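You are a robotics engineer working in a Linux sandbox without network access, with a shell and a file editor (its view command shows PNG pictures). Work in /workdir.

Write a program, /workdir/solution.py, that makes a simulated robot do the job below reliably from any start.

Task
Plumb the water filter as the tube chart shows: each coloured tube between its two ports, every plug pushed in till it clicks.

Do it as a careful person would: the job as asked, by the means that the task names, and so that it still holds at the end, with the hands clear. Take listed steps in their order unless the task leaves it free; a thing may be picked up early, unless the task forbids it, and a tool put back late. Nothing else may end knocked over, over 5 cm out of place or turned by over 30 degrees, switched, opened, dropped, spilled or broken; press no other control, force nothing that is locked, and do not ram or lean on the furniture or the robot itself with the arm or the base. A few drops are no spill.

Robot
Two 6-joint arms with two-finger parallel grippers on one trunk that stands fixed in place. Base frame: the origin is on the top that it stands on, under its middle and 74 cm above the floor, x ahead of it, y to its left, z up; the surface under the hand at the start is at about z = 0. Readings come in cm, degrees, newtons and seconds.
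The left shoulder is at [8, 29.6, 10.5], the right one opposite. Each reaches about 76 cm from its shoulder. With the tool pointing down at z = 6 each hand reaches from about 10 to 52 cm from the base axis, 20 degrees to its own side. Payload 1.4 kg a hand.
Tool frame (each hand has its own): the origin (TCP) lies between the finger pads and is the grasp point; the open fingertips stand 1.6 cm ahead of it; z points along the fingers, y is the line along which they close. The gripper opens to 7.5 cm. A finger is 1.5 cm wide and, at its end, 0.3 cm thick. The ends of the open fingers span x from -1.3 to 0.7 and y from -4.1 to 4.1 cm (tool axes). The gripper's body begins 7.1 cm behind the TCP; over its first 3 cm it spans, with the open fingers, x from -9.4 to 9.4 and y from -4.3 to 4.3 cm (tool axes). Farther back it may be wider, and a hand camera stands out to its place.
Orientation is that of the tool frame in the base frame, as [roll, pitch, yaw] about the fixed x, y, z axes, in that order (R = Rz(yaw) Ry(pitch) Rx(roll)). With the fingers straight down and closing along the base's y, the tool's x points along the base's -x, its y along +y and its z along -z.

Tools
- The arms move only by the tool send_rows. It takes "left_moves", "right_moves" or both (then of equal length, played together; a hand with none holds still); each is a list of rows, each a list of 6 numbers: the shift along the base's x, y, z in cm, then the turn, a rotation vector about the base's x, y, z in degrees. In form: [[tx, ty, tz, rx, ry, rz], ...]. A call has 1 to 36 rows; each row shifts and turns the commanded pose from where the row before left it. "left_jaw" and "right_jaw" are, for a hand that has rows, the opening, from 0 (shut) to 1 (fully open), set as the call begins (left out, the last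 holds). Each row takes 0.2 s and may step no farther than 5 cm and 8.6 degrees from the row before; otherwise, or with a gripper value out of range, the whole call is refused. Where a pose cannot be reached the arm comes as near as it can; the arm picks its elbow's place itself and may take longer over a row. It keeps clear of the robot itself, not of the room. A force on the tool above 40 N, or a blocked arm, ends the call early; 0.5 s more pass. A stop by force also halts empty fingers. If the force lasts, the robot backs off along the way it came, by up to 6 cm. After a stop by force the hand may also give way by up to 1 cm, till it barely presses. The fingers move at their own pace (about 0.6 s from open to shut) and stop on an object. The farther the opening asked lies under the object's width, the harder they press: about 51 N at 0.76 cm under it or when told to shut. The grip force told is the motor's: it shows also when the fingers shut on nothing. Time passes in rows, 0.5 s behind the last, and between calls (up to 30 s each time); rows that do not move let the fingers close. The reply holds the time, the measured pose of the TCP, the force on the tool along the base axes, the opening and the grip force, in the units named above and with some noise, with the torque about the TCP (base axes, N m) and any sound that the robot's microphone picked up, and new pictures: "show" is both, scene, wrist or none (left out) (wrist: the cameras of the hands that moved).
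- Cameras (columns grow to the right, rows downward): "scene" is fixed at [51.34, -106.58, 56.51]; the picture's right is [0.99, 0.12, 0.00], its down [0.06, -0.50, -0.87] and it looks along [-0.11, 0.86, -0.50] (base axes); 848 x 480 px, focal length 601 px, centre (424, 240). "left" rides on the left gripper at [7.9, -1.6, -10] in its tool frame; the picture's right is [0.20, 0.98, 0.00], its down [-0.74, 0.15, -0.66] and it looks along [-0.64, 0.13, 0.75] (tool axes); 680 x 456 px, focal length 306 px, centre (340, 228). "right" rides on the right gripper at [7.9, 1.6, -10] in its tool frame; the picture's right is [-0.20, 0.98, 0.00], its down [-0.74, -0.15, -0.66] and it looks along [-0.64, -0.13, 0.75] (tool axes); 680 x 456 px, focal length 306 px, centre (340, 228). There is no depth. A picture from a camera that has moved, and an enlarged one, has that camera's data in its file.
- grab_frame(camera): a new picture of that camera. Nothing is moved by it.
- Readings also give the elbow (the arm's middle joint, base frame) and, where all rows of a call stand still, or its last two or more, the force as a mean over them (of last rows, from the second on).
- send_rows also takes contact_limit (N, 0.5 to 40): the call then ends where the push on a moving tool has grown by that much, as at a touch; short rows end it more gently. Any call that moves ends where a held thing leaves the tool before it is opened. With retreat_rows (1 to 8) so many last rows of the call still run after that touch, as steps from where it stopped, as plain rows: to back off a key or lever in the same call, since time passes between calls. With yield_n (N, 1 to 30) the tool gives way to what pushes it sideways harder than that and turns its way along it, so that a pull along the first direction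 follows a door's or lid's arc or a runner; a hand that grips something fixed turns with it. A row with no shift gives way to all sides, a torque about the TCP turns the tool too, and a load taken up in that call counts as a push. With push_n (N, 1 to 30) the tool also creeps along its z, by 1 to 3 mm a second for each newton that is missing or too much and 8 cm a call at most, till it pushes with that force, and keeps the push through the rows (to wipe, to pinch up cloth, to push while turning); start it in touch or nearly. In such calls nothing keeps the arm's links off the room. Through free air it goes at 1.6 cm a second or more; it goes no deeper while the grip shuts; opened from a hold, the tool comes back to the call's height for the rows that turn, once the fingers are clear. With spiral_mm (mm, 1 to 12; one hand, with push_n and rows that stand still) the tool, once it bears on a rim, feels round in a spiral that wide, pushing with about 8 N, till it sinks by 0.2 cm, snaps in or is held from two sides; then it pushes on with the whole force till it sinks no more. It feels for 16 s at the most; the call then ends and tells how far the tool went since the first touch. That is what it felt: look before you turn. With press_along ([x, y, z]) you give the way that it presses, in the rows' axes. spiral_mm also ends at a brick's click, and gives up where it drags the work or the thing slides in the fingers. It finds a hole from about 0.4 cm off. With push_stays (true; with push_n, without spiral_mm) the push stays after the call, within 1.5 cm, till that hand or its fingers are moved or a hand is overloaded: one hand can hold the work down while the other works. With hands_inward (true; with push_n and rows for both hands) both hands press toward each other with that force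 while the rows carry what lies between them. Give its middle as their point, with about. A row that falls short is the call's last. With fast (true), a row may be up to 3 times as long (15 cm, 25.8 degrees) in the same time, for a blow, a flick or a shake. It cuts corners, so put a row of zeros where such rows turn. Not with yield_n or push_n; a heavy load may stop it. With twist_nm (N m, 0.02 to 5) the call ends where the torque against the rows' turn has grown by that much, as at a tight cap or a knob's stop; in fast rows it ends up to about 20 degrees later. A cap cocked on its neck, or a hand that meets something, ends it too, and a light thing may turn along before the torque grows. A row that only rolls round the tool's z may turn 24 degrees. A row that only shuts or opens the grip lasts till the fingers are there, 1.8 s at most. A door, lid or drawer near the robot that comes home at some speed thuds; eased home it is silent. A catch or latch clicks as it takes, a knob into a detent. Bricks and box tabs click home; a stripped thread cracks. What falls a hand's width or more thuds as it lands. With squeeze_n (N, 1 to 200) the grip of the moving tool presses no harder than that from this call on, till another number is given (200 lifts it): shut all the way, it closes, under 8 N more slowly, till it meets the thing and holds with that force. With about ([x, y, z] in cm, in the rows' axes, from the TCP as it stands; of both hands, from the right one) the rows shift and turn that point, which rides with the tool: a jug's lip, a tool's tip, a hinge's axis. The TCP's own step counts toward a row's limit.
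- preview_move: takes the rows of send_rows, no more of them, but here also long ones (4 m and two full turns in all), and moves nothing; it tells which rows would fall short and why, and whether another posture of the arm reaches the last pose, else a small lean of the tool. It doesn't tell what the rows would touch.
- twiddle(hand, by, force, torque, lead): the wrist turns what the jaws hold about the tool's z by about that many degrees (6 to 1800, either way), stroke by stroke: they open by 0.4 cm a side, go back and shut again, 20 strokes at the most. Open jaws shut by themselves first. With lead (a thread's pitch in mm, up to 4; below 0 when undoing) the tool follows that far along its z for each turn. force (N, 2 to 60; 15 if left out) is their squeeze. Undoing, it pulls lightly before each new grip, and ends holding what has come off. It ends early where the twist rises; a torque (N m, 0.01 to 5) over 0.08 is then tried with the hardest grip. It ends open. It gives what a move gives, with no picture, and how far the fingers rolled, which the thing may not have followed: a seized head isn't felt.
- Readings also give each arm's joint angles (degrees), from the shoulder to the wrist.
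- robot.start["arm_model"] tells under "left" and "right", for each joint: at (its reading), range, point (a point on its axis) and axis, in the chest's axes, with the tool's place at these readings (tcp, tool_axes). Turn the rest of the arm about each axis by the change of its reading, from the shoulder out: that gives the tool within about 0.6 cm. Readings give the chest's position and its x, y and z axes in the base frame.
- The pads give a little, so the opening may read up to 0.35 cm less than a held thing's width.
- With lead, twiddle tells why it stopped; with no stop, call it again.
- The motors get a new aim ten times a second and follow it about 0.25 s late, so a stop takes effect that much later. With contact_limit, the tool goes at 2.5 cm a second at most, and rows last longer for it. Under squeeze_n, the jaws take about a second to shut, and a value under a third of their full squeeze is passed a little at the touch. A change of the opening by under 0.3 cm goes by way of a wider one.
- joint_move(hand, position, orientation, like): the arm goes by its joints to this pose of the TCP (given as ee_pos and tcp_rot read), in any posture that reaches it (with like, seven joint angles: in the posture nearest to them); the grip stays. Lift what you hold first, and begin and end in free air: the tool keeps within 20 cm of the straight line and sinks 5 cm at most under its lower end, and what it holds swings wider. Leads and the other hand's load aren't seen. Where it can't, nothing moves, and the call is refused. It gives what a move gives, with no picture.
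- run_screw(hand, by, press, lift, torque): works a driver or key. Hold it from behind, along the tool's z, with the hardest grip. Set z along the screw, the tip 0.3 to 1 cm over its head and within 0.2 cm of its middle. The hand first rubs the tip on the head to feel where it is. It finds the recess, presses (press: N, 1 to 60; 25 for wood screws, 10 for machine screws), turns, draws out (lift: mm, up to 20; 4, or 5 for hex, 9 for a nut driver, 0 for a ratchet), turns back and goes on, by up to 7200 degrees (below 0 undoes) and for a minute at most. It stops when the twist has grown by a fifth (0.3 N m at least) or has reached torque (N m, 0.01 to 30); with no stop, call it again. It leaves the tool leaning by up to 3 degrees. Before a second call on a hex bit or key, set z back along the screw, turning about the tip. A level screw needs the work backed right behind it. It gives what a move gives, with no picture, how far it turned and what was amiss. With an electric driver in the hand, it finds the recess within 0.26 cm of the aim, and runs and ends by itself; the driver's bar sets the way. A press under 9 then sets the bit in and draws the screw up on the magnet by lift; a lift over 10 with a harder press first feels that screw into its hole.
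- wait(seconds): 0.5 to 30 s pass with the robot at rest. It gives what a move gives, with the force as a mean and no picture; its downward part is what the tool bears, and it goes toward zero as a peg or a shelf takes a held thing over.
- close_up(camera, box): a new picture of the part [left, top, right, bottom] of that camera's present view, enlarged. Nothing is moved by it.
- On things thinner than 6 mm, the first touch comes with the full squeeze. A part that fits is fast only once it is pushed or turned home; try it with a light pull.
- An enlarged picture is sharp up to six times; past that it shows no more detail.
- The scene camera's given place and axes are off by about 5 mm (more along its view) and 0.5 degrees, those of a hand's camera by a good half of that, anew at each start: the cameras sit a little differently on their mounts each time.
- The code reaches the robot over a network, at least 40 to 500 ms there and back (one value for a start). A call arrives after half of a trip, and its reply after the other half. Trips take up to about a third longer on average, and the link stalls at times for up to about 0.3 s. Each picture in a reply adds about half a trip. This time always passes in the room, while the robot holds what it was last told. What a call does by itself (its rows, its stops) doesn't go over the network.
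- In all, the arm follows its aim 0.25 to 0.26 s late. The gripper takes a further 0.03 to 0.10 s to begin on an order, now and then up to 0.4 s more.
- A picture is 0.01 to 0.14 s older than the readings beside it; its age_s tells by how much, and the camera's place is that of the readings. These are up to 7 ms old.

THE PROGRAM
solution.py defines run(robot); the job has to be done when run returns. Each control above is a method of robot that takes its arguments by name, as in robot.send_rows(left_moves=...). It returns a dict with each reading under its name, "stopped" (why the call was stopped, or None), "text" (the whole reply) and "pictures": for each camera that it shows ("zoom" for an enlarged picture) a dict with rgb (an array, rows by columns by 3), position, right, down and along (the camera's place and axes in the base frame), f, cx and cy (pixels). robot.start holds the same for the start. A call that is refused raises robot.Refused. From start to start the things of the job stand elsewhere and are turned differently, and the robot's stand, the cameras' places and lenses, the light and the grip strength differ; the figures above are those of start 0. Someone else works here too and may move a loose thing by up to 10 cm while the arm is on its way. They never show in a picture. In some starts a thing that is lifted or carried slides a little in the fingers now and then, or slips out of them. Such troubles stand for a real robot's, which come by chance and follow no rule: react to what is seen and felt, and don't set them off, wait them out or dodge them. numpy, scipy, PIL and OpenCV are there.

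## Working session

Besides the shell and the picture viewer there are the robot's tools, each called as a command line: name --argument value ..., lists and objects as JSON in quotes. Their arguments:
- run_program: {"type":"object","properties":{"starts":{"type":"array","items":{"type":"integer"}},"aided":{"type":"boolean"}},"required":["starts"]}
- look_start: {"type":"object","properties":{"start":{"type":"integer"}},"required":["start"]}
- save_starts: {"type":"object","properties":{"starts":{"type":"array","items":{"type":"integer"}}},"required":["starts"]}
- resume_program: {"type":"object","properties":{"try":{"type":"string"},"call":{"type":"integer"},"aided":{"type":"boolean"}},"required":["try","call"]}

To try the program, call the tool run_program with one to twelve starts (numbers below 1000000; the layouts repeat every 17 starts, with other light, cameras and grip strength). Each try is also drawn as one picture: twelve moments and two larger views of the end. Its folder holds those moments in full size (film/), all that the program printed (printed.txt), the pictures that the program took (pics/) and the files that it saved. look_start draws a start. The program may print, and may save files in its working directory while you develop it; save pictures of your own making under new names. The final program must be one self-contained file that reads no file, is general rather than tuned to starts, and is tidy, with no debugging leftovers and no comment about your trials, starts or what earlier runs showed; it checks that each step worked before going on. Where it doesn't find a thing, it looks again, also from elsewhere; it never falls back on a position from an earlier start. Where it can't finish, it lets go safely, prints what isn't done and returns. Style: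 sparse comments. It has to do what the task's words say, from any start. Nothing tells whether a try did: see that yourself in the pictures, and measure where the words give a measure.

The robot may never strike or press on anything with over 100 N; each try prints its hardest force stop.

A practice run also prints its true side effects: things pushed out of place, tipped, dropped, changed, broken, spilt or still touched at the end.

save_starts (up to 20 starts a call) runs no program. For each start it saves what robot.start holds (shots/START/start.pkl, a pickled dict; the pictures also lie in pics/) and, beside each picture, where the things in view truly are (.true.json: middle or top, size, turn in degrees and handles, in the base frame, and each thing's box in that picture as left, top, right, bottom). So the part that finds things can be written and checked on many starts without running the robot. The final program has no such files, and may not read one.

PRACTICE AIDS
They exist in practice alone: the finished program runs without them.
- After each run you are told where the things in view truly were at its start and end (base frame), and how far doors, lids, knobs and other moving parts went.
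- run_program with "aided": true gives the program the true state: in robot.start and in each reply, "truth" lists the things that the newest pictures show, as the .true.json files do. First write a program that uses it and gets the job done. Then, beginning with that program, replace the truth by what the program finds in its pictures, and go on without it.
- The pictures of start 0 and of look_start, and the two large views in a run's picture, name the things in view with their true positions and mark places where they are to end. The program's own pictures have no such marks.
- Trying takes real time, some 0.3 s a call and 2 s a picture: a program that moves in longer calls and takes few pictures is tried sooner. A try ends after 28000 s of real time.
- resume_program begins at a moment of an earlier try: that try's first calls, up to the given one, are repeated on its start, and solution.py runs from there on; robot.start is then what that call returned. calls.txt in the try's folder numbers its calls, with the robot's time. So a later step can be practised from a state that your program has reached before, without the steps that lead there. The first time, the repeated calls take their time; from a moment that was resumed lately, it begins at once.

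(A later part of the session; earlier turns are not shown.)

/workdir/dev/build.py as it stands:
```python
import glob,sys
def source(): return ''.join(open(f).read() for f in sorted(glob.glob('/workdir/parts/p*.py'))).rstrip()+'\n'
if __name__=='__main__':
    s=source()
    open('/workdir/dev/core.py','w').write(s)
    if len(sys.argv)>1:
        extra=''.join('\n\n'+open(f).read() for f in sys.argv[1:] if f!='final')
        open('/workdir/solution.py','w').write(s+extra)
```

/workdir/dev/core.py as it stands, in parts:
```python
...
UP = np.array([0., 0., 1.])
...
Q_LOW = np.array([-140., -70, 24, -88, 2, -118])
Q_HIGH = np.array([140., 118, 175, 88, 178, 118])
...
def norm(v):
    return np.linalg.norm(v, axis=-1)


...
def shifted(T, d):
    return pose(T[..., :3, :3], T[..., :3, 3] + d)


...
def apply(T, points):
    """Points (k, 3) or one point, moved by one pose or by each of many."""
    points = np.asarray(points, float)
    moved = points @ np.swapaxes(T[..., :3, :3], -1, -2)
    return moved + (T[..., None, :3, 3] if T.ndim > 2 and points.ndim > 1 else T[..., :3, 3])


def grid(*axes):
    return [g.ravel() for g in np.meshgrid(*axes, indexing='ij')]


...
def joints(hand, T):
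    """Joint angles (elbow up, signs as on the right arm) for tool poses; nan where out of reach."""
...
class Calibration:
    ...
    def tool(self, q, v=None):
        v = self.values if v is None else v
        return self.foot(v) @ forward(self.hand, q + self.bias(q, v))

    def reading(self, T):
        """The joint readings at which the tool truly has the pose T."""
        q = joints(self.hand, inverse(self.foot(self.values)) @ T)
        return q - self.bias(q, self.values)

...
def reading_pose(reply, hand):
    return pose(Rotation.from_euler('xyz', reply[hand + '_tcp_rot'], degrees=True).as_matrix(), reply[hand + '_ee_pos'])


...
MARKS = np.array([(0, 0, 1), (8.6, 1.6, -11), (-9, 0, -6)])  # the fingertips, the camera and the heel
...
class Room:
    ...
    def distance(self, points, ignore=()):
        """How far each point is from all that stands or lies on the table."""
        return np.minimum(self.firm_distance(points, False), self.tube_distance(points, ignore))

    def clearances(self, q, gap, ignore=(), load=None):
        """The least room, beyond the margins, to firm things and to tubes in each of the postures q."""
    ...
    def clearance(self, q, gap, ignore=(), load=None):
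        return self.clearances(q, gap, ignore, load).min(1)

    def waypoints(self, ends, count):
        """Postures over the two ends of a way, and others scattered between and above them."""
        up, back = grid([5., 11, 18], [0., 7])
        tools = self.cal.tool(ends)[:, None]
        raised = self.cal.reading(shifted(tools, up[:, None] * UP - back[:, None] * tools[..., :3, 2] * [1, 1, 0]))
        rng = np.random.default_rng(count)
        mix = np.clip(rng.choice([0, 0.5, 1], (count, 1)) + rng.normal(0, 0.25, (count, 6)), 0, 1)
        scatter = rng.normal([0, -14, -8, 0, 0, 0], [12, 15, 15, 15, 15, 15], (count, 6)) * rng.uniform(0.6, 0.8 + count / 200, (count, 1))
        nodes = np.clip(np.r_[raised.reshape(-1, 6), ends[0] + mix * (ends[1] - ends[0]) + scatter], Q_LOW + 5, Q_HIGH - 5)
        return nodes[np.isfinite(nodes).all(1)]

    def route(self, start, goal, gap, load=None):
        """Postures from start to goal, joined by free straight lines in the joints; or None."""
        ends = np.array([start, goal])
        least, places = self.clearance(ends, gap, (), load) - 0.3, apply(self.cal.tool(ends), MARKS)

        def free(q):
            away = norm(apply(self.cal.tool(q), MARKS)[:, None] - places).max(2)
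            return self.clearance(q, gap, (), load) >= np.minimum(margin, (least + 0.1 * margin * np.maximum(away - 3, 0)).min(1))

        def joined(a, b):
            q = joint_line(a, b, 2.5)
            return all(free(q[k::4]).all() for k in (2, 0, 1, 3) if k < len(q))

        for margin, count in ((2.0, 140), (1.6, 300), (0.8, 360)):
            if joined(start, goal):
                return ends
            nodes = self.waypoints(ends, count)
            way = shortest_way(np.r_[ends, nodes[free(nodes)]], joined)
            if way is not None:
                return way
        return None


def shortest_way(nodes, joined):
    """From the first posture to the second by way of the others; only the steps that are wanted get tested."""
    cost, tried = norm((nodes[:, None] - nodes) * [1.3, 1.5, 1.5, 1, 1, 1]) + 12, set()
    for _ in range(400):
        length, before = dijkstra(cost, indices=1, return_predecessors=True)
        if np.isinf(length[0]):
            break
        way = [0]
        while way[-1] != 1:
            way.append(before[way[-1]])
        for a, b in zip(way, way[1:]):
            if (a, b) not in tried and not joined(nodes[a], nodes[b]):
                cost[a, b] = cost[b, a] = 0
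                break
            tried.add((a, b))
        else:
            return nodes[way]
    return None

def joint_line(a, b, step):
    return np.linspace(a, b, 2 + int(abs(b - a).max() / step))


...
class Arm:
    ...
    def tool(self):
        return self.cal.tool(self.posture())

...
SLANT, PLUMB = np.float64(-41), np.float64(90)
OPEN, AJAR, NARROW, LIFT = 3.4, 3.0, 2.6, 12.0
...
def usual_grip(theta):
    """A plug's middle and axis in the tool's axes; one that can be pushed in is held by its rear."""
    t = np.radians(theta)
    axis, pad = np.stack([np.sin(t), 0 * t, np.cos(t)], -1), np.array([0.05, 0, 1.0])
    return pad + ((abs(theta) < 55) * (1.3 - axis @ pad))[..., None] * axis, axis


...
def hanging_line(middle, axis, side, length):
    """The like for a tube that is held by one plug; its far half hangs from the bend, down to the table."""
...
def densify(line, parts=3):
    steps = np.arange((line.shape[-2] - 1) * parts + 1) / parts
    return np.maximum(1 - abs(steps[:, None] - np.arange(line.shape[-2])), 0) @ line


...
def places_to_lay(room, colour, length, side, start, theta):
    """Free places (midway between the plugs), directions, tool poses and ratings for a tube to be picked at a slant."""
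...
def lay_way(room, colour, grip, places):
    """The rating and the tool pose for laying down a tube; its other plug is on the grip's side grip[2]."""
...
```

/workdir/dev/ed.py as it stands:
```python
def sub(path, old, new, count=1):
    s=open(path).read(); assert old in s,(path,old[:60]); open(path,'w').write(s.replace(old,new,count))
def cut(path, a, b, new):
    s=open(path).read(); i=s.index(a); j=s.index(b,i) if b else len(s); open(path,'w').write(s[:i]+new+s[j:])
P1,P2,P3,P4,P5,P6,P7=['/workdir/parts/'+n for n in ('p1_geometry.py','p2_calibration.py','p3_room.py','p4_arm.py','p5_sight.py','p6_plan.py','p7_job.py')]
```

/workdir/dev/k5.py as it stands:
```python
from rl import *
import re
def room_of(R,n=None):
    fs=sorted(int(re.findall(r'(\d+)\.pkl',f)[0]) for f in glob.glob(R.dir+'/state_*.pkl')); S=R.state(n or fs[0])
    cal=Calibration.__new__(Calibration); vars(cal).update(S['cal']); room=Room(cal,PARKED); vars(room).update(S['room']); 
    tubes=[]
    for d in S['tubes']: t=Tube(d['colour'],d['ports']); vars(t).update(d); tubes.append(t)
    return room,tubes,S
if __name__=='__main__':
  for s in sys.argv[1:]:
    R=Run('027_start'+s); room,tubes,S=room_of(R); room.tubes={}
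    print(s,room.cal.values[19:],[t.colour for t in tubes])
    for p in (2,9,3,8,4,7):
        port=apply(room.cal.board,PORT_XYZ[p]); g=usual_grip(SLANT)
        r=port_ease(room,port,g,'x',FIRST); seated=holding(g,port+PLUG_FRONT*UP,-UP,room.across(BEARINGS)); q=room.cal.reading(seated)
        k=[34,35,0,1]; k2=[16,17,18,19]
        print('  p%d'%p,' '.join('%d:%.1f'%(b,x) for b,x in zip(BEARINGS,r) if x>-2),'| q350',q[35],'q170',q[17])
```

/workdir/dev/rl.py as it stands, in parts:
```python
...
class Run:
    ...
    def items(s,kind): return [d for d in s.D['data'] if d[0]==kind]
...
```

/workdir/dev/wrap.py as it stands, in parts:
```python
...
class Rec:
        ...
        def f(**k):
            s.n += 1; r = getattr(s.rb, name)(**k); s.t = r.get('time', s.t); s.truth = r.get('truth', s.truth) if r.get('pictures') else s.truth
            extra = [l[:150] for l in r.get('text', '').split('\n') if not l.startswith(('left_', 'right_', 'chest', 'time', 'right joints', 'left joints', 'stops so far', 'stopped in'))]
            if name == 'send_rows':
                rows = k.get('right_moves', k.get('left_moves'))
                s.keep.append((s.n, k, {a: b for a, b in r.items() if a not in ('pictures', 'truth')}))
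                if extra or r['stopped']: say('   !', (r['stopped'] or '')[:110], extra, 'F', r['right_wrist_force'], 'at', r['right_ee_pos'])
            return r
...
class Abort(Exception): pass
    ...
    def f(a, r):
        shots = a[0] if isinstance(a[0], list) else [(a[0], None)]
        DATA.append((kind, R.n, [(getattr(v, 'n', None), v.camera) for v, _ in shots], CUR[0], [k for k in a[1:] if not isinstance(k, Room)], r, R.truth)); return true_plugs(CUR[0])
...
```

View /workdir/pics/a.png

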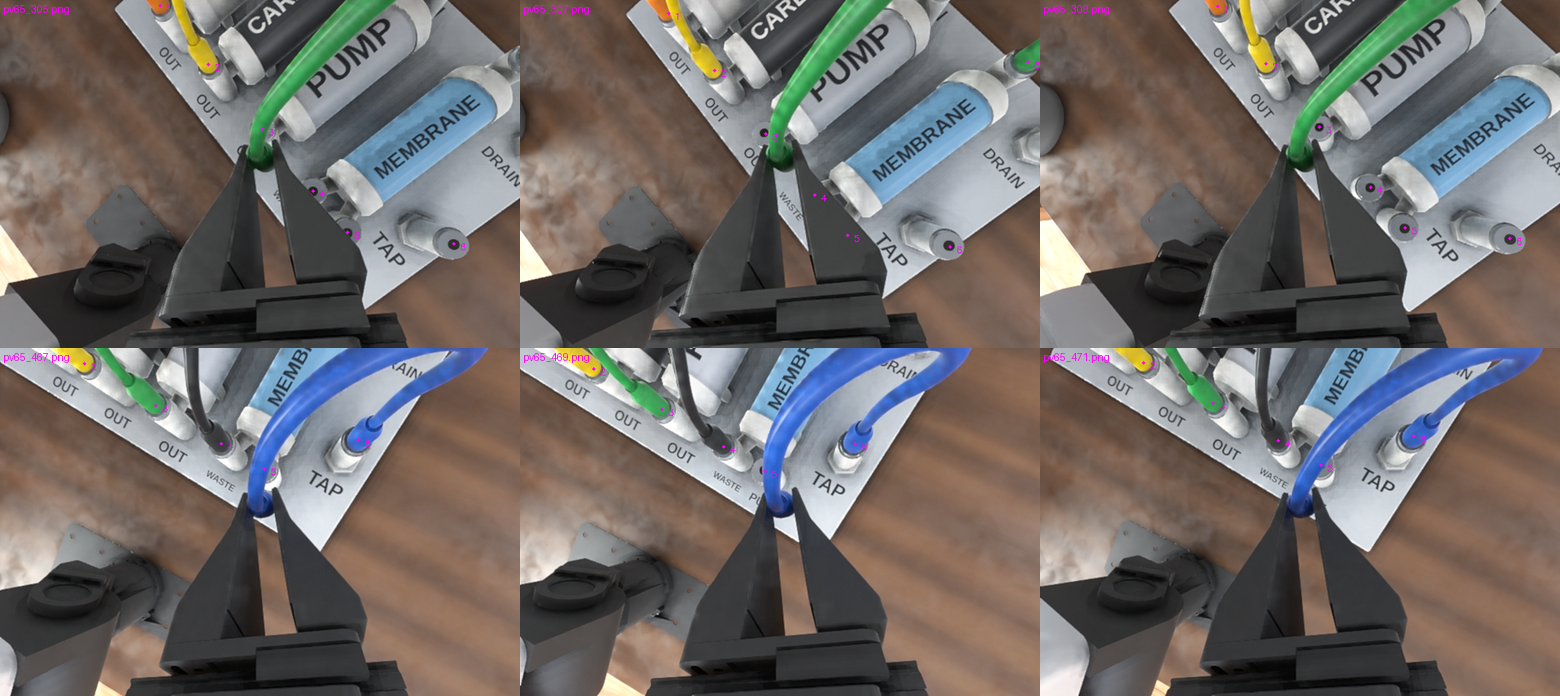

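```bash
cd /workdir/runs; for f in 02[4-9]*/log.txt 03*/log.txt; do grep "follow_filter" $f | sed -E 's/\[ +/[/; s/\]//g; s/\[//g' | awk -v f=$(dirname $f) '{x=$7;y=$8;a=$9; if(NR>1 && (x-px)^2+(y-py)^2>0.8^2) print f,$1,px,py,pa,"->",x,y,a; px=x;py=y;pa=a}'; done; cd ../dev; for s in 58 60 61; do cat ../runs/031_start$s/printed.txt; grep -n -B14 -A3 -E "^ *[0-9]+ +[0-9]+  > let_go" ../runs/031_start$s/log.txt | grep -v -E "depth|follow_filter" | cut -c1-190 | sed -E 's/^[0-9]+[-:]//'; done
```

```text
024_start2 106 33.8 -25.79 -2.98 -> 34.64 -26.01 -1.44
026_start17 201 28.17 -24.65 43.81 -> 28.31 -27.67 38.42
026_start17 292 28.31 -27.67 38.42 -> 28.41 -28.56 36.75
026_start22 168 33.87 -28.82 -5.04 -> 34.61 -29.53 -7.74
026_start22 227 34.61 -29.53 -7.74 -> 33.41 -28.34 -3.23
red tube: the fingers missed its plug
All tubes are plugged in.
time 1008 calls 461 cpu 195 real 2320 mem 227
 384  839   < grip (2.60) = 2.59  
 385  841  == step red [] cpu 166 real 1982
 385  841  > find_free (red)
 386  844   < travel ([ -6.18  -8.01 114.77  72.86  96.92  16.47]) = None err [ 0.28 -0.36 -0.37  0.43  0.27  0.24] 
 387  844   < lying_plugs  = (([ 29.1  -33.2    0.75] [-0.79  0.61  0.  ] 0.83) ([ 25.63 -37.87   0.75] [-0.81  0.58  0.  ] 0.79)) [23.4, -37.0, 0.8] y58 t90 [26.8, -32.3, 0.8] y-139 t90
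 387  844  < find_free  = (([ 29.1  -33.2    0.75] [-0.79  0.61  0.  ] 0.83) ([ 25.63 -37.87   0.75] [-0.81  0.58  0.  ] 0.79))  [0.7s]
 387  844  < pick_options  =  [(0.97, 1, 105, 0, 0), (0.97, -1, 105, 0, 0), (0.96, 1, 95, 0, 0), (0.96, -1, 95, 0, 0), (0.88, -1, 120, 0, 0)] 
 387  844  > take (red ([ 29.1  -33.2    0.75] [-0.79  0.61  0.  ] 0.83) -85.00 0.00 -40.00 (([ 25.63 -37.87   0.75] [-0.81  0.58  0.  ] 0.79)))
 388  852   < travel ([  -0.74   -8.09  124.91   68.82   83.82 -104.02] 4.23) = None err [-0.14 -0.01  0.15  0.27 -0.19  0.21] 
 389  852   confirm ([ 28.76 -32.73   0.75] [-0.78  0.62  0.  ] [1.02]) from ([ 29.1  -33.2    0.75] [-0.79  0.61  0.  ]) [23.4, -37.0, 0.8] y58 t90 [26.8, -32.3, 0.8] y-139 t90
 391  855   < settle  = None err [ 0.03 -0.04 -0.03] rot [-0.13  0.01 -0.13] 
 392  856   < grip (0.00) = 2.55  
 392  856  x take the fingers missed its plug
 392  856  > let_go (red)
 393  858   < grip (3.00) = 2.94  
 394  860  == step red [] cpu 169 real 2006
 394  860  > find_free (red)
black tube: the hand was stopped
orange tube: its plug did not go in
All tubes are plugged in.
time 1100 calls 529 cpu 217 real 2786 mem 235
  89  226  > find_free (black)
  90  229   < travel ([-32.85 -22.3  127.66  55.38  88.05  66.11]) = None err [ 0.54 -0.42 -0.28 -0.05  0.71  0.27] 
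  91  229   < lying_plugs  = (([ 33.65 -38.37   0.75] [-0.54  0.84  0.  ] 0.66) ([ 28.17 -41.93   0.75] [-0.66  0.75  0.  ] 0.58)) [28.6, -41.0, 0.8] y48 t90 [34.2, -37.5, 0.8] y-150 t90
  91  229  < find_free  = (([ 33.65 -38.37   0.75] [-0.54  0.84  0.  ] 0.66) ([ 28.17 -41.93   0.75] [-0.66  0.75  0.  ] 0.58))  [0.9s]
  91  229  < pick_options  =  [(1.0, -1, 90, 0, 0), (1.0, 1, 90, 0, 0), (0.96, -1, 105, 0, 0), (0.96, 1, 105, 0, 0), (0.88, -1, 120, 0, 0)] [0.7s]
  91  229  > take (black ([ 33.65 -38.37   0.75] [-0.54  0.84  0.  ] 0.66) 90.00 0.00 0.00 (([ 28.17 -41.93   0.75] [-0.66  0.75  0.  ] 0.58)))
  92  234   < travel ([-21.84  12.82 103.2   62.38  89.12  37.18] 3.40) = None err [ 0.05  0.22 -0.64  0.63  0.06  0.83] 
  93  234   confirm ([ 33.63 -38.3    0.75] [-0.56  0.83  0.  ] [0.64]) from ([ 33.65 -38.37   0.75] [-0.54  0.84  0.  ]) [28.6, -41.0, 0.8] y48 t90
  95  237   < settle  = None err [-0.02 -0.09  0.04] rot [ 0.01 -0.04  0.28] 
  96  239   < grip (0.00) = 1.33  
  96  239  > lift (black)
  97  241      ! stopped in row 9 (right hand): the held thing left the tool; the commanded pose is now the measured one [] F [0.4, 0.2, 0.3] at [34.63, -38.2, 13.38]
  97  241  x lift the hand was stopped
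  97  241  > let_go (black)
  98  242   < grip (3.00) = 3.00  
  98  242  == step black [] cpu 84 real 760
  98  242  > find_free (black)
--
 404  855   < push_home  = False [ 0.1  -0.09] 
 408  859   < sight_hole (orange 1) = [ 21.26 -16.67   6.1 ] off [ 0.01 -0.19 -0.  ] 
 409  859   < held_plug  = (([-0.41  0.    1.17] [-0.36 -0.    0.93]) 0.79) from [-0.37  0.    1.42] th -40.3 -> -21.1 [38.4, -8.1, 6.9] y147 t2 [17.8, -17.5, 9.0] y164 t36 [0.9s]
 411  863   < settle  = None err [-0.04 -0.07 -0.05] rot [-0.47  0.09 -0.03] 
 417  874   < push_home  = False [ 0.1  -0.09] 
 418  876  x seat its plug did not go in
 418  876  > let_go (orange)
 418  876   > stand (orange ([ 35.33 -12.38   8.62] [ 0.04  0.09 -1.  ]))
 421  882    < settle  = None err [-0.04 -0.08 -0.25] rot [-0.21  0.14  0.04] 
 423  884    < grip (3.00) = 2.96  
orange tube: the arm was stopped on its way
orange tube: it lies out of reach
green tube: it slipped from the fingers
All tubes are plugged in.
time 1320 calls 565 cpu 255 real 2988 mem 236
 122  318  > find_free (orange)
 123  320   < travel ([74.93  7.62 97.91 65.31 98.66  5.51]) = None err [-0.02  0.54 -0.74 -0.06  0.06 -0.12] 
 124  320   < lying_plugs  = (([21.58 -5.52  0.75] [0.57 0.82 0.  ] 0.99) ([14.95 -1.84  0.75] [0.38 0.92 0.  ] 0.97)) [23.4, -5.2, 0.8] y158 t90 [16.7, -1.4, 0.8] y-34 t90 [0.7s]
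 124  320  < find_free  = (([21.58 -5.52  0.75] [0.57 0.82 0.  ] 0.99) ([14.95 -1.84  0.75] [0.38 0.92 0.  ] 0.97))  [1.0s]
 124  320  < pick_options  =  [(1.0, 1, -90, 0, 0), (1.0, -1, -90, 0, 0), (0.95, 1, -70, 0, 0), (0.95, -1, -70, 0, 0), (0.75, -1, -41, 0, 0)] 
 124  320  > take (orange ([14.95 -1.84  0.75] [0.38 0.92 0.  ] 0.97) -41.00 0.00 0.00 (([21.58 -5.52  0.75] [0.57 0.82 0.  ] 0.99)))
 125  325   < travel ([ 74.97 -28.63 149.62   6.46  94.99   5.3 ] 3.40) = None err [ 0.21 -0.6  -0.27  1.11  0.45  0.12] 
 126  325   confirm ([15.05 -1.94  0.75] [0.4  0.92 0.  ] [0.75]) from ([14.95 -1.84  0.75] [0.38 0.92 0.  ]) [23.4, -5.2, 0.8] y158 t90 [16.7, -1.4, 0.8] y-34 t90
 128  329   < settle  = None err [-0.07 -0.05  0.03] rot [-0.04  0.28  0.01] 
 129  331   < grip (0.00) = 1.31  
 129  331  > lift (orange)
 132  344      ! stopped in row 1 (right hand): the held thing left the tool; the commanded pose is now the measured one [] F [0.2, -0.2, 0.2] at [44.23, -28.95, 14.34]
 132  344  x travel the arm was stopped on its way
 132  344  > let_go (orange)
 133  346   < grip (3.00) = 2.98  
 133  346  == step orange [] cpu 108 real 942
 133  346  > find_free (orange)
--
 135  348   > find_raised (orange [ 42.94 -28.58   4.  ] 14 (.))
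 136  353    < travel ([-10.15 -16.57 115.64  46.7   77.49  36.17]) = None err [-0.84  0.28 -0.23  0.45 -0.43 -0.07] 
 137  353    < raised_plugs  = (([ 43.63 -26.79   2.38] [ 0.22 -0.88  0.41] 0.43) ([ 39.57 -27.92   3.34] [ 0.18 -0.51 -0.84] 0.41)) [41.6, -28.0, 3.0] y-65 t31 [45.6, -27.1, 2.8] y-62 t
 138  360    < travel ([  9.32  -1.36  97.29  66.87 100.82 105.17]) = None err [-0.1  -0.14  0.13 -0.13 -0.01 -0.48] 
 139  360    < raised_plugs  = (([ 43.63 -26.79   2.36] [ 0.25 -0.87  0.42] 0.44) ([ 42.47 -19.63  10.08] [ 0.73 -0.53  0.42] 0.44)) [41.6, -28.0, 3.0] y-65 t31 [45.6, -27.1, 2.8] y-62 t
 140  369    < travel ([-35.54  18.87 102.95  76.05  34.36  99.96]) = None err [ 0.3  -0.57 -0.11  0.3   0.7   0.01] 
 141  369    < raised_plugs  = (([ 43.71 -26.92   3.01] [ 0.12 -0.57 -0.81] 0.71)) [41.6, -28.0, 3.0] y-65 t31 [45.6, -27.1, 2.8] y-62 t38 [4.4s]
 141  369   < find_raised  = (([ 43.71 -26.92   3.01] [ 0.12 -0.57 -0.81] 0.71))  [12.3s]
 141  369  < find_free  = (([ 43.71 -26.92   3.01] [ 0.12 -0.57 -0.81] 0.71))  [12.7s]
 141  369  < first_ports  = {1:(3.11 1 350.00) -1:(2.77 10 340.00)}  [3.4s]
 141  369  < pick_options  =  [] [0.5s]
 141  369  > let_go (orange)
 142  380   < grip (3.00) = 2.98  
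 142  380  > inspect ()
 143  383   < travel ([-36.57  14.82  97.18  72.35  45.3   86.69]) = None err [ 0.09  0.62  0.44 -0.1  -0.68  0.87] 
--
 357  848   < lying_plugs  = (([ 30.76 -60.12   0.75] [0.93 0.36 0.  ] 1.02) ([ 29.27 -55.88   0.75] [0.95 0.3  0.  ] 1.02)) [32.8, -59.8, 0.8] y-76 t90 [31.4, -55.6, 0.8] y110 t90 
 357  848  < find_free  = (([ 30.76 -60.12   0.75] [0.93 0.36 0.  ] 1.02) ([ 29.27 -55.88   0.75] [0.95 0.3  0.  ] 1.02))  [0.7s]
 357  848  < pick_options  =  [(0.97, -1, 75, 0, 0), (0.97, 1, 75, 0, 0), (0.95, -1, -75, 0, 0), (0.95, 1, -75, 0, 0), (0.95, 1, -70, 0, 0)] 
 357  848  > take (green ([ 29.27 -55.88   0.75] [0.95 0.3  0.  ] 1.02) -41.00 0.00 0.00 (([ 30.76 -60.12   0.75] [0.93 0.36 0.  ] 1.02)))
 358  856   < travel ([-66.18  11.31 110.43  47.27  41.23 -80.1 ] 3.40) = None err [ 0.01 -0.23 -0.34  1.28  0.42 -0.25] 
 359  856   confirm ([ 29.44 -55.89   0.75] [0.96 0.29 0.  ] [0.73]) from ([ 29.27 -55.88   0.75] [0.95 0.3  0.  ]) [32.8, -59.8, 0.8] y-76 t90 [31.4, -55.6, 0.8] y110 t90
 361  860   < settle  = None err [ 0.08  0.   -0.01] rot [-0.19 -0.24 -0.19] 
 362  861   < grip (0.00) = 1.35  
 362  861  > lift (green)
 364  872  < travel ([-41.1   23.9   88.29  67.95  49.12  84.59]) = None err [ 0.1  -0.43 -1.8   1.55  0.14 -0.56] [1.5s]
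 364  872  > seat (green 8 320.00 (3.50 3.90))
 367  875   < sight_hole (green 8) = [ 44.92 -39.19   6.1 ] off [-0.21  0.01  0.  ] 
 367  875  x seat it slipped from the fingers
 367  875  > let_go (green)
 367  875   > lift (green)
 368  877   > lay_down (green [ 33.81 -54.9    1.71])
 369  885    < travel ([-53.73  -0.45 109.52  32.88  52.33 -41.77]) = None err [ 0.24 -0.6   0.4   0.08  0.61  0.65] [0.7s]
```

```bash
cd /workdir/dev; export OMP_NUM_THREADS=1 OPENBLAS_NUM_THREADS=1; cat > r4.py <<'E'
from k5 import *
import time,re
def cases():
    out=[]
    for run,st,n,col,th,side in (('031_start51',152,161,'green',105,-1),('031_start51',181,193,'green',100,1),('031_start51',338,347,'orange',-95,-1),('031_start51',351,361,'orange',-95,-1)):
        R=Run(run); room,tubes,S=room_of(R,st)
        r=[r for m,k,r in R.D['rows'] if m<=n][-1]; q0=joints('right',reading_pose(r,'right'))
        t=[t for t in tubes if t.colour==col][0]; room.tubes.pop(col)
        held=(*usual_grip(np.float64(th)),side)
        places=[np.concatenate(v) for v in zip(*[places_to_lay(room,col,t.length,1,t.place,th) for th in (SLANT,)])]
        ra,TT=lay_way(room,col,held,places); goal=room.cal.reading(shifted(TT,LIFT*UP))
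        out.append((room,q0,goal,held,t.length))
    return out
if not os.path.exists('r4.pkl'): pickle.dump(cases(),open('r4.pkl','wb'))
for room,q0,goal,held,length in pickle.load(open('r4.pkl','rb')):
    def load(tool):
        middle,axis,side=held
        return densify(hanging_line(apply(tool, middle), tool[:, :3, :3] @ axis, side * tool[:, :3, 1], length))
    print(q0,goal,room.clearances(np.array([q0,goal]),1.3,(),load).ravel())
    t0=time.time(); w=room.route(q0,goal,1.3,load); print(w,time.time()-t0)
    if w is not None:
        q=np.concatenate([joint_line(a,b,3) for a,b in zip(w,w[1:])]); print(room.clearances(q,1.3,(),load).min(0))
    elif len(sys.argv)>1:
        for q in joint_line(q0,goal,12):
            L=load(room.cal.tool(q[None]))[0]; print(q,room.clearances(q,1.3,(),load),L[room.distance(L).argmin()],L[[0,9,21]].ravel())
E
python3 r4.py v
```

```text
Traceback (most recent call last):
  File "/workdir/dev/r4.py", line 14, in <module>
    if not os.path.exists('r4.pkl'): pickle.dump(cases(),open('r4.pkl','wb'))
                                                 ~~~~~^^
  File "/workdir/dev/r4.py", line 11, in cases
    ra,TT=lay_way(room,col,held,places); goal=room.cal.reading(shifted(TT,LIFT*UP))
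                                                               ~~~~~~~^^^^^^^^^^^^
  File "/workdir/dev/core.py", line 107, in shifted
    return pose(T[..., :3, :3], T[..., :3, 3] + d)
                ~^^^^^^^^^^^^^
TypeError: 'NoneType' object is not subscriptable
```

```bash
cd /workdir/dev; export OMP_NUM_THREADS=1 OPENBLAS_NUM_THREADS=1; rm -f r4.pkl; sed -i 's/for th in (SLANT,)/for th in (SLANT,PLUMB)/' r4.py; python3 r4.py v
```

```text
Traceback (most recent call last):
  File "/workdir/dev/r4.py", line 14, in <module>
    if not os.path.exists('r4.pkl'): pickle.dump(cases(),open('r4.pkl','wb'))
                                                 ~~~~~^^
  File "/workdir/dev/r4.py", line 8, in cases
    t=[t for t in tubes if t.colour==col][0]; room.tubes.pop(col)
                                              ~~~~~~~~~~~~~~^^^^^
KeyError: 'green'
```

```bash
cd /workdir/dev; export OMP_NUM_THREADS=1 OPENBLAS_NUM_THREADS=1; rm -f r4.pkl; sed -i 's/room.tubes.pop(col)/room.tubes.pop(col,None)/' r4.py; python3 r4.py v
```

```text
[116.49 -24.31 121.8   67.58  81.62 -36.84] [-38.83 -19.13 115.4   65.86  92.96   0.38] [ 0.73 -0.27  5.43  6.24]
None 19.324021816253662
[116.49 -24.31 121.8   67.58  81.62 -36.84] [[ 0.73 -0.27]] [-3.91 -8.91  0.75] [ -0.05 -15.47  11.22 -16.41  -7.48   6.87  -2.1   -9.79   0.75]
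[104.54 -23.91 121.31  67.45  82.49 -33.98] [[-1.5  -5.18]] [-2.47 -4.14  0.92] [  3.06 -14.48  11.42 -10.69  -2.57   7.01   2.56  -8.5    0.75]
[ 92.59 -23.51 120.81  67.32  83.36 -31.11] [[-0.01 -8.51]] [1.08 1.01 4.19] [  6.3  -14.15  11.61  -3.92   0.89   7.17   7.37  -8.25   0.75]
[ 80.65 -23.12 120.32  67.18  84.23 -28.25] [[ 1.78 -4.44]] [3.54 2.69 7.35] [  9.54 -14.47  11.79   3.54   2.69   7.35  12.1   -9.05   0.75]
[ 68.7  -22.72 119.83  67.05  85.11 -25.39] [[ 4.67 -0.75]] [16.3  -7.82  0.75] [ 12.67 -15.43  11.97  11.28   2.7    7.53  16.53 -10.84   0.75]
[ 56.75 -22.32 119.34  66.92  85.98 -22.52] [[ 4.51 -0.75]] [ 21.02 -10.57   0.75] [ 15.55 -17.    12.14  18.88   0.88   7.72  20.47 -13.55   0.75]
[ 44.8  -21.92 118.85  66.79  86.85 -19.66] [[ 4.41 -1.83]] [ 26.59 -11.04   1.55] [ 18.08 -19.13  12.29  25.91  -2.7    7.9   23.73 -17.04   0.75]
[ 32.85 -21.52 118.35  66.66  87.72 -16.8 ] [[ 4.36 -1.39]] [ 29.3  -17.47   1.21] [ 20.16 -21.73  12.43  31.96  -7.86   8.07  26.17 -21.15   0.75]
[ 20.91 -21.12 117.86  66.52  88.6  -13.94] [[ 4.37 -1.4 ]] [ 33.12 -21.91   1.76] [ 21.7  -24.71  12.56  36.67 -14.35   8.23  27.67 -25.69   0.75]
[  8.96 -20.72 117.37  66.39  89.47 -11.07] [[ 4.45 -0.75]] [ 31.   -29.43   0.75] [ 22.63 -27.97  12.67  39.77 -21.81   8.37  28.16 -30.45   0.75]
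[ -2.99 -20.33 116.88  66.26  90.34  -8.21] [[ 4.6  -2.04]] [ 34.22 -34.65   1.92] [ 22.9  -31.39  12.76  41.05 -29.86   8.49  27.62 -35.2    0.75]
[-14.94 -19.93 116.39  66.13  91.21  -5.35] [[ 4.03 -1.35]] [ 30.82 -40.59   1.37] [ 22.49 -34.83  12.84  40.43 -38.04   8.59  26.08 -39.74   0.75]
[-26.89 -19.53 115.9   65.99  92.09  -2.48] [[4.63 0.6 ]] [ 29.6  -46.65   2.03] [ 21.39 -38.18  12.9   37.9  -45.9    8.67  23.6  -43.85   0.75]
[-38.83 -19.13 115.4   65.86  92.96   0.38] [[5.43 6.24]] [ 31.11 -54.58   7.74] [ 19.63 -41.29  12.95  33.6  -53.01   8.73  20.31 -47.35   0.75]
[119.39 -23.04 119.45  70.94  84.   -36.3 ] [-62.68 -17.94 114.13  72.21  87.45 -32.96] [1.41 6.28 6.81 4.86]
None 20.6419517993927
[119.39 -23.04 119.45  70.94  84.   -36.3 ] [[1.41 6.28]] [ -7.77 -12.44  11.05] [  0.07 -15.96  11.8  -16.65  -8.47   7.97  -5.9  -17.88   0.75]
[108.01 -22.72 119.12  71.02  84.22 -36.1 ] [[-1.18  2.11]] [-7.7  -7.29  9.86] [  2.97 -14.97  11.93 -11.9   -4.27   8.09  -3.26 -15.66   0.75]
[ 96.63 -22.4  118.79  71.1   84.43 -35.89] [[-0.48 -2.49]] [-4.63 -3.01  9.1 ] [  6.03 -14.58  12.05  -6.38  -1.11   8.21  -0.21 -14.     0.75]
[ 85.26 -22.08 118.45  71.18  84.65 -35.68] [[ 1.59 -6.59]] [-0.32  0.89  8.34] [  9.12 -14.81  12.17  -0.32   0.89   8.34   3.13 -12.98   0.75]
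[ 73.88 -21.77 118.12  71.26  84.86 -35.47] [[ 4.09 -6.01]] [ 2.52 -1.02  6.92] [ 12.13 -15.65  12.29   6.04   1.62   8.46   6.62 -12.65   0.75]
[ 62.5  -21.45 117.79  71.34  85.08 -35.26] [[ 5.79 -0.98]] [ 8.45 -0.82  7.04] [ 14.92 -17.09  12.4   12.43   1.06   8.58  10.13 -13.04   0.75]
[ 51.12 -21.13 117.46  71.41  85.29 -35.05] [[ 6.1  -0.75]] [ 13.7  -11.16   0.75] [ 17.38 -19.07  12.51  18.6   -0.79   8.69  13.5  -14.13   0.75]
[ 39.74 -20.81 117.12  71.49  85.51 -34.84] [[ 6.15 -0.75]] [ 17.4  -13.02   0.75] [ 19.42 -21.51  12.6   24.29  -3.85   8.79  16.61 -15.89   0.75]
[ 28.36 -20.49 116.79  71.57  85.72 -34.63] [[ 6.21 -1.36]] [ 22.29 -12.44   2.09] [ 20.93 -24.33  12.68  29.26  -8.01   8.86  19.31 -18.26   0.75]
[ 16.98 -20.17 116.46  71.65  85.94 -34.43] [[ 6.27 -0.75]] [ 23.35 -18.82   0.75] [ 21.86 -27.41  12.75  33.3  -13.11   8.92  21.49 -21.14   0.75]
[  5.6  -19.85 116.13  71.73  86.16 -34.22] [[ 6.34 -2.4 ]] [ 29.45 -19.11   2.87] [ 22.15 -30.63  12.8   36.24 -18.93   8.96  23.05 -24.43   0.75]
[ -5.78 -19.54 115.79  71.81  86.37 -34.01] [[ 5.36 -2.25]] [ 31.26 -24.06   2.89] [ 21.8  -33.87  12.85  37.95 -25.25   8.97  23.91 -27.98   0.75]
[-17.16 -19.22 115.46  71.89  86.59 -33.8 ] [[ 4.93 -1.16]] [ 28.6  -30.3    1.46] [ 20.8  -36.99  12.88  38.35 -31.8    8.96  24.03 -31.65   0.75]
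[-28.54 -18.9  115.13  71.97  86.8  -33.59] [[ 6.44 -2.32]] [ 33.06 -34.47   4.39] [ 19.2  -39.86  12.9   37.42 -38.32   8.92  23.39 -35.29   0.75]
[-39.92 -18.58 114.79  72.05  87.02 -33.38] [[ 6.65 -1.52]] [ 30.34 -39.73   2.84] [ 17.04 -42.38  12.91  35.18 -44.53   8.87  22.03 -38.74   0.75]
[-51.3  -18.26 114.46  72.13  87.23 -33.17] [[6.73 1.12]] [ 26.23 -43.93   2.1 ] [ 14.4  -44.42  12.92  31.73 -50.18   8.79  19.98 -41.85   0.75]
[-62.68 -17.94 114.13  72.21  87.45 -32.96] [[6.81 4.86]] [ 26.96 -50.04   5.72] [ 11.4  -45.91  12.92  27.19 -55.02   8.71  17.33 -44.48   0.75]
[ 56.5   25.34  71.72  79.16  86.11 104.34] [-36.96  11.62  88.59  81.86  92.4    2.56] [8.13 6.69 6.   4.61]
None 20.17021942138672
[ 56.5   25.34  71.72  79.16  86.11 104.34] [[8.13 6.69]] [18.63  5.01  0.75] [24.67  4.54 12.25 12.68 18.01  8.11 18.63  5.01  0.75]
[46.12 23.82 73.6  79.46 86.81 93.03] [[7.42 0.57]] [23.85 -0.1   0.75] [29.83 -0.4  12.44 17.66 12.85  8.14 23.85 -0.1   0.75]
[35.73 22.3  75.47 79.76 87.5  81.72] [[ 7.84 -0.52]] [27.96 -5.97  0.75] [33.88 -6.11 12.59 21.53  6.93  8.14 27.96 -5.97  0.75]
[25.35 20.77 77.34 80.06 88.2  70.41] [[ 7.5  -0.75]] [ 28.72 -10.17   0.75] [ 36.71 -12.33  12.72  24.18   0.48   8.14  30.85 -12.34   0.75]
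[14.96 19.25 79.22 80.36 88.9  59.11] [[ 4.07 -0.75]] [ 30.28 -16.82   0.75] [ 38.28 -18.84  12.81  25.56  -6.23   8.16  32.45 -18.97   0.75]
[ 4.58 17.72 81.09 80.66 89.6  47.8 ] [[ 3.31 -2.39]] [ 26.65 -19.74   2.37] [ 38.58 -25.36  12.88  25.66 -12.97   8.21  32.76 -25.6    0.75]
[-5.81 16.2  82.97 80.96 90.3  36.49] [[ 6.68 -2.01]] [ 28.27 -28.68   1.32] [ 37.66 -31.67  12.92  24.53 -19.48   8.3   31.82 -31.98   0.75]
[-16.19  14.67  84.84  81.26  91.    25.18] [[ 4.59 -1.57]] [ 28.22 -36.54   0.75] [ 35.61 -37.53  12.93  22.26 -25.55   8.43  29.73 -37.9    0.75]
[-26.58  13.15  86.72  81.56  91.7   13.87] [[ 3.2  -0.81]] [ 30.23 -40.73  12.89] [ 32.57 -42.77  12.93  18.98 -30.98   8.58  26.61 -43.16   0.75]
[-36.96  11.62  88.59  81.86  92.4    2.56] [[6.   4.61]] [ 26.31 -45.21  12.9 ] [ 28.69 -47.2   12.9   14.87 -35.61   8.76  22.64 -47.61   0.75]
[ 57.19  25.49  71.78  78.79  86.24 100.44] [-36.96  11.62  88.59  81.86  92.4    2.56] [7.84 6.04 6.   4.61]
None 19.869695901870728
[ 57.19  25.49  71.78  78.79  86.24 100.44] [[7.84 6.04]] [11.24 11.44  3.52] [24.28  4.77 12.12 11.26 17.23  7.95 18.23  4.75  0.75]
[46.73 23.95 73.65 79.13 86.93 89.56] [[7.1  0.24]] [23.58 -0.3   0.75] [29.55 -0.16 12.32 16.48 12.19  7.98 23.58 -0.3   0.75]
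[36.26 22.41 75.52 79.47 87.61 78.69] [[ 7.51 -0.75]] [25.58 -4.05  0.75] [33.7  -5.88 12.49 20.57  6.36  8.   27.8  -6.12  0.75]
[25.8  20.87 77.38 79.81 88.29 67.81] [[ 7.41 -0.75]] [ 28.53 -10.41   0.75] [ 36.61 -12.13  12.63  23.42  -0.01   8.02  30.78 -12.47   0.75]
[15.34 19.33 79.25 80.15 88.98 56.94] [[ 4.05 -1.15]] [ 24.17 -11.58   5.11] [ 38.24 -18.67  12.74  24.98  -6.65   8.06  32.44 -19.09   0.75]
[ 4.88 17.79 81.12 80.5  89.66 46.06] [[ 3.22 -2.36]] [ 26.47 -20.06   2.28] [ 38.58 -25.24  12.82  25.23 -13.32   8.13  32.79 -25.7    0.75]
[-5.58 16.25 82.99 80.84 90.34 35.19] [[ 6.64 -1.98]] [ 28.22 -28.86   1.3 ] [ 37.68 -31.59  12.88  24.23 -19.76   8.24  31.87 -32.07   0.75]
[-16.04  14.71  84.85  81.18  91.03  24.31] [[ 4.57 -1.58]] [ 28.24 -36.64   0.75] [ 35.64 -37.49  12.91  22.08 -25.75   8.39  29.77 -37.97   0.75]
[-26.5   13.17  86.72  81.52  91.71  13.44] [[ 3.19 -0.81]] [ 30.23 -40.74  12.88] [ 32.59 -42.75  12.91  18.9  -31.09   8.56  26.64 -43.2    0.75]
[-36.96  11.62  88.59  81.86  92.4    2.56] [[6.   4.61]] [ 26.31 -45.21  12.9 ] [ 28.69 -47.2   12.9   14.87 -35.61   8.76  22.64 -47.61   0.75]
```

```bash
cd /workdir/dev; export OMP_NUM_THREADS=1 OPENBLAS_NUM_THREADS=1; cat > e1.py <<'E'
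from ed import *
cut(P3,"    def waypoints(self","    def route(",'''    def waypoints(self, ends, count, height):
        """Postures over the two ends of a way, and others scattered between and above them."""
        up, back = grid([5., 11, 18], [0., 7])
        tools = self.cal.tool(ends)[:, None]
        raised = self.cal.reading(shifted(tools, up[:, None] * UP - back[:, None] * tools[..., :3, 2] * [1, 1, 0]))
        rng = np.random.default_rng(count)
        mix = np.clip(rng.choice([0, 0.5, 1], (count, 1)) + rng.normal(0, 0.25, (count, 6)), 0, 1)
        scatter = rng.normal([0, -14, -8, 0, 0, 0], [12, 15, 15, 15, 15, 15], (count, 6)) * rng.uniform(0.6, 1.5, (count, 1))
        scatter += height * rng.uniform([0, 0, 0, 0, 0, -1], 1, (count, 6)) * [0, -15, -50, 40, 0, 60]
        nodes = np.clip(np.r_[raised.reshape(-1, 6), ends[0] + mix * (ends[1] - ends[0]) + scatter], Q_LOW + 5, Q_HIGH - 5)
        return nodes[np.isfinite(nodes).all(1)]

''')
sub(P3,'''        for margin, count in ((2.0, 140), (1.6, 300), (0.8, 360)):
            if joined(start, goal):
                return ends
            nodes = self.waypoints(ends, count)
''','''        for margin, count, height in ((2.0, 140, 0), (1.6, 200, 0.8), (1.2, 300, 0.3), (0.8, 360, 1.2)):
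            if joined(start, goal):
                return ends
            nodes = self.waypoints(ends, count, height)
''')
E
cat ed.py; cp -r ../parts parts_v3; python3 e1.py; python3 build.py; python3 r4.py
```

```text
def sub(path, old, new, count=1):
    s=open(path).read(); assert old in s,(path,old[:60]); open(path,'w').write(s.replace(old,new,count))
def cut(path, a, b, new):
    s=open(path).read(); i=s.index(a); j=s.index(b,i) if b else len(s); open(path,'w').write(s[:i]+new+s[j:])
P1,P2,P3,P4,P5,P6,P7=['/workdir/parts/'+n for n in ('p1_geometry.py','p2_calibration.py','p3_room.py','p4_arm.py','p5_sight.py','p6_plan.py','p7_job.py')]
[116.49 -24.31 121.8   67.58  81.62 -36.84] [-38.83 -19.13 115.4   65.86  92.96   0.38] [ 0.73 -0.27  5.43  6.24]
None 29.017889261245728
[119.39 -23.04 119.45  70.94  84.   -36.3 ] [-62.68 -17.94 114.13  72.21  87.45 -32.96] [1.41 6.28 6.81 4.86]
None 31.165550470352173
[ 56.5   25.34  71.72  79.16  86.11 104.34] [-36.96  11.62  88.59  81.86  92.4    2.56] [8.13 6.69 6.   4.61]
None 29.335296869277954
[ 57.19  25.49  71.78  78.79  86.24 100.44] [-36.96  11.62  88.59  81.86  92.4    2.56] [7.84 6.04 6.   4.61]
None 27.613628149032593
```

```bash
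cd /workdir/dev; export OMP_NUM_THREADS=1 OPENBLAS_NUM_THREADS=1; cat > r5.py <<'E'
from k5 import *
import time
for room,q0,goal,held,length in pickle.load(open('r4.pkl','rb'))[::2]:
    def load(tool):
        middle,axis,side=held
        return densify(hanging_line(apply(tool, middle), tool[:, :3, :3] @ axis, side * tool[:, :3, 1], length))
    ends=np.array([q0,goal]); print({k:v[:,2].max().round() for k,v in room.tubes.items()})
    least, places = room.clearance(ends, 1.3, (), load) - 0.3, apply(room.cal.tool(ends), MARKS); margin=.8
    def free(q):
        away = norm(apply(room.cal.tool(q), MARKS)[:, None] - places).max(2)
        return room.clearance(q, 1.3, (), load) >= np.minimum(margin, (least + 0.1 * margin * np.maximum(away - 3, 0)).min(1))
    def joined(a, b):
        q = joint_line(a, b, 2.5)
        return all(free(q[k::4]).all() for k in (2, 0, 1, 3) if k < len(q))
    for h in (.8,1.2):
        nodes=room.waypoints(ends,200,h); f=free(nodes); nodes=nodes[f]; print(f.sum(),'free')
        a=np.array([joined(q0,n) for n in nodes]); b=np.array([joined(goal,n) for n in nodes]); print(a.sum(),b.sum(),(a&b).sum())
        z=room.cal.tool(nodes)[:,2,3]; print(np.percentile(z,[10,50,90]))
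        print(np.c_[nodes,z][a][:6]);print(np.c_[nodes,z][b][:6])
        print(sum(joined(x,y) for x in nodes[a][:12] for y in nodes[b][:12]))
E
python3 r5.py
```

```text
{'red': np.float64(1.0), 'orange': np.float64(1.0), 'yellow': np.float64(1.0), 'blue': np.float64(16.0), 'black': np.float64(21.0)}
79 free
10 42 0
[19.64 29.87 38.57]
[[116.2  -22.31 109.09  78.39  81.55 -37.12  17.18]
 [112.28 -24.83 110.55  80.22  80.79 -41.04  17.18]
 [127.96 -51.06 113.87  83.    95.53 -24.81  20.61]
 [105.46 -27.68 129.81  83.    81.81 -70.94  10.01]
 [107.62 -48.13 108.45  83.    77.14 -65.31  23.53]
 [132.99 -21.16 102.55  83.    82.42  -0.15  19.77]]
[[-38.63 -16.8  102.25  76.75  93.     0.58  18.93]
 [-38.5  -20.48 104.63  78.1   93.04   0.7   18.93]
 [-38.39 -11.35  83.4   83.    93.06   0.81  25.34]
 [-38.23 -14.81  85.9   83.    93.1    0.96  25.43]
 [-38.1    0.8   51.84  83.    93.13   1.09  35.28]
 [-37.92  -2.95  55.49  83.    93.18   1.26  35.32]]
0
58 free
7 23 0
[20.2  31.28 41.08]
[[116.2  -22.31 109.09  78.39  81.55 -37.12  17.18]
 [112.28 -24.83 110.55  80.22  80.79 -41.04  17.18]
 [105.46 -31.43 127.61  83.    81.81 -80.5   11.33]
 [132.99 -26.22  86.93  83.    82.42   3.45  28.42]
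 [120.65 -40.18  88.86  83.    78.96 -48.62  31.62]
 [119.67 -39.7  118.72  68.15  35.79  52.2   27.15]]
[[-38.63 -16.8  102.25  76.75  93.     0.58  18.93]
 [-38.5  -20.48 104.63  78.1   93.04   0.7   18.93]
 [-38.39 -11.35  83.4   83.    93.06   0.81  25.34]
 [-38.23 -14.81  85.9   83.    93.1    0.96  25.43]
 [-38.1    0.8   51.84  83.    93.13   1.09  35.28]
 [-37.92  -2.95  55.49  83.    93.18   1.26  35.32]]
0
{'red': np.float64(1.0), 'blue': np.float64(16.0), 'black': np.float64(21.0), 'yellow': np.float64(21.0)}
127 free
58 46 0
[23.07 37.39 50.11]
[[ 56.41  28.33  55.66  83.    86.1  104.25  18.74]
 [ 55.5   28.12  55.99  83.    86.1  103.34  18.72]
 [ 67.97  -1.41  64.9   83.   100.02 113.    32.65]
 [ 63.24  12.82  29.    83.    86.28 113.    45.12]
 [ -7.69  12.4   44.7   83.    72.43  43.43  34.96]
 [ 52.18  -2.9   58.57  83.   111.22 113.    37.39]]
[[-36.84  13.37  74.96  83.    92.37   2.69  18.08]
 [-36.9   14.82  73.1   83.    92.38   2.63  18.06]
 [-36.69  19.99  51.32  83.    92.36   2.84  24.5 ]
 [-36.75  21.85  48.63  83.    92.37   2.78  24.57]
 [-32.55  -6.89  35.3   83.   110.61  45.89  48.25]
 [-39.86 -12.18  54.95  83.   102.03  14.44  39.79]]
2
126 free
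61 42 1
[26.26 41.62 52.12]
[[ 56.41  28.33  55.66  83.    86.1  104.25  18.74]
 [ 55.5   28.12  55.99  83.    86.1  103.34  18.72]
 [ 67.97  -2.48  58.9   83.   100.02 113.    36.79]
 [ 63.24   9.04  29.    83.    86.28 113.    47.56]
 [  4.66 -11.27  48.83  83.    95.11 113.    47.57]
 [ 52.18  -8.61  58.04  83.   111.22 113.    40.8 ]]
[[-36.84  13.37  74.96  83.    92.37   2.69  18.08]
 [-36.9   14.82  73.1   83.    92.38   2.63  18.06]
 [-36.69  19.99  51.32  83.    92.36   2.84  24.5 ]
 [-36.75  21.85  48.63  83.    92.37   2.78  24.57]
 [-32.55  -8.38  29.    83.   110.61  65.03  52.88]
 [-48.68 -15.92  38.8   83.    80.45 -48.13  49.96]]
14
```

```bash
cd /workdir/dev; export OMP_NUM_THREADS=1 OPENBLAS_NUM_THREADS=1; cat > e2.py <<'E'
from ed import *
cut(P3,"    def route(","def joint_line(",'''    def route(self, start, goal, gap, load=None):
        """Postures from start to goal, joined by free straight lines in the joints; or None."""
        ends = np.array([start, goal])
        least, places = self.clearance(ends, gap, (), load) - 0.3, apply(self.cal.tool(ends), MARKS)

        def free(q):
            away = norm(apply(self.cal.tool(q), MARKS)[:, None] - places).max(2)
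            return self.clearance(q, gap, (), load) >= np.minimum(margin, (least + 0.1 * margin * np.maximum(away - 3, 0)).min(1))

        def obstacle(a, b):
            line = joint_line(a, b, 2.5)
            for q in (line[k::4] for k in (2, 0, 1, 3) if k < len(line)):
                blocked = q[~free(q)]
                if len(blocked):
                    return blocked[len(blocked) // 2]
            return None

        for margin, count, height in ((2.0, 140, 0), (1.6, 200, 0.8), (1.2, 300, 0.3), (0.8, 360, 1.2)):
            if obstacle(start, goal) is None:
                return ends
            nodes = self.waypoints(ends, count, height)
            way = shortest_way(np.r_[ends, nodes[free(nodes)]], obstacle, count)
            if way is not None:
                return way
        return None


def shortest_way(nodes, obstacle, tries):
    """From the first posture to the second by way of the others.

    Only the steps that are wanted get tested; those that pass near an obstacle met before are put off.
    """
    weights, tested = np.array([1.3, 1.5, 1.5, 1, 1, 1]), set()
    steps = (nodes - nodes[:, None]) * weights
    cost, square = norm(steps) + 12, (steps ** 2).sum(2) + 1e-9
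    for _ in range(tries):
        length, before = dijkstra(cost, indices=1, return_predecessors=True)
        if np.isinf(length[0]):
            break
        way = [0]
        while way[-1] != 1:
            way.append(before[way[-1]])
        for a, b in zip(way, way[1:]):
            q = None if (a, b) in tested else obstacle(nodes[a], nodes[b])
            if q is not None:
                toward = (q - nodes) * weights
                along = np.einsum('abk,ak->ab', steps, toward)
                t = np.clip(along / square, 0, 1)
                miss = (toward ** 2).sum(1)[:, None] + t * (t * square - 2 * along)
                cost += 20 * np.exp(-miss / 25 ** 2)
                cost[a, b] = cost[b, a] = np.inf
                break
            tested.add((a, b))
        else:
            return nodes[way]
    return None


''')
E
python3 e2.py; python3 build.py; python3 r4.py
```

```text
[116.49 -24.31 121.8   67.58  81.62 -36.84] [-38.83 -19.13 115.4   65.86  92.96   0.38] [ 0.73 -0.27  5.43  6.24]
None 20.865743160247803
[119.39 -23.04 119.45  70.94  84.   -36.3 ] [-62.68 -17.94 114.13  72.21  87.45 -32.96] [1.41 6.28 6.81 4.86]
[[ 119.39  -23.04  119.45   70.94   84.    -36.3 ]
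 [ 127.81  -37.09   87.92   83.     98.01 -113.  ]
 [ -15.01  -36.48   91.39   83.    146.23  -32.  ]
 [ -62.68  -17.94  114.13   72.21   87.45  -32.96]] 17.667882204055786
[1.41 1.82]
[ 56.5   25.34  71.72  79.16  86.11 104.34] [-36.96  11.62  88.59  81.86  92.4    2.56] [8.13 6.69 6.   4.61]
[[ 56.5   25.34  71.72  79.16  86.11 104.34]
 [ 44.27   0.76  60.36  56.17  82.37 113.  ]
 [ 10.6    8.28  38.59  50.84  98.87  84.92]
 [-44.53  12.02  48.31  58.43 101.17  15.86]
 [-36.96  11.62  88.59  81.86  92.4    2.56]] 1.2477264404296875
[6.   2.78]
[ 57.19  25.49  71.78  78.79  86.24 100.44] [-36.96  11.62  88.59  81.86  92.4    2.56] [7.84 6.04 6.   4.61]
[[ 57.19  25.49  71.78  78.79  86.24 100.44]
 [ 44.95   0.9   60.42  55.8   82.5  113.  ]
 [ 10.9    8.38  38.6   50.59  98.92  82.44]
 [-44.52  12.02  48.32  58.43 101.17  15.86]
 [-36.96  11.62  88.59  81.86  92.4    2.56]] 1.1559748649597168
[6.   2.94]
```

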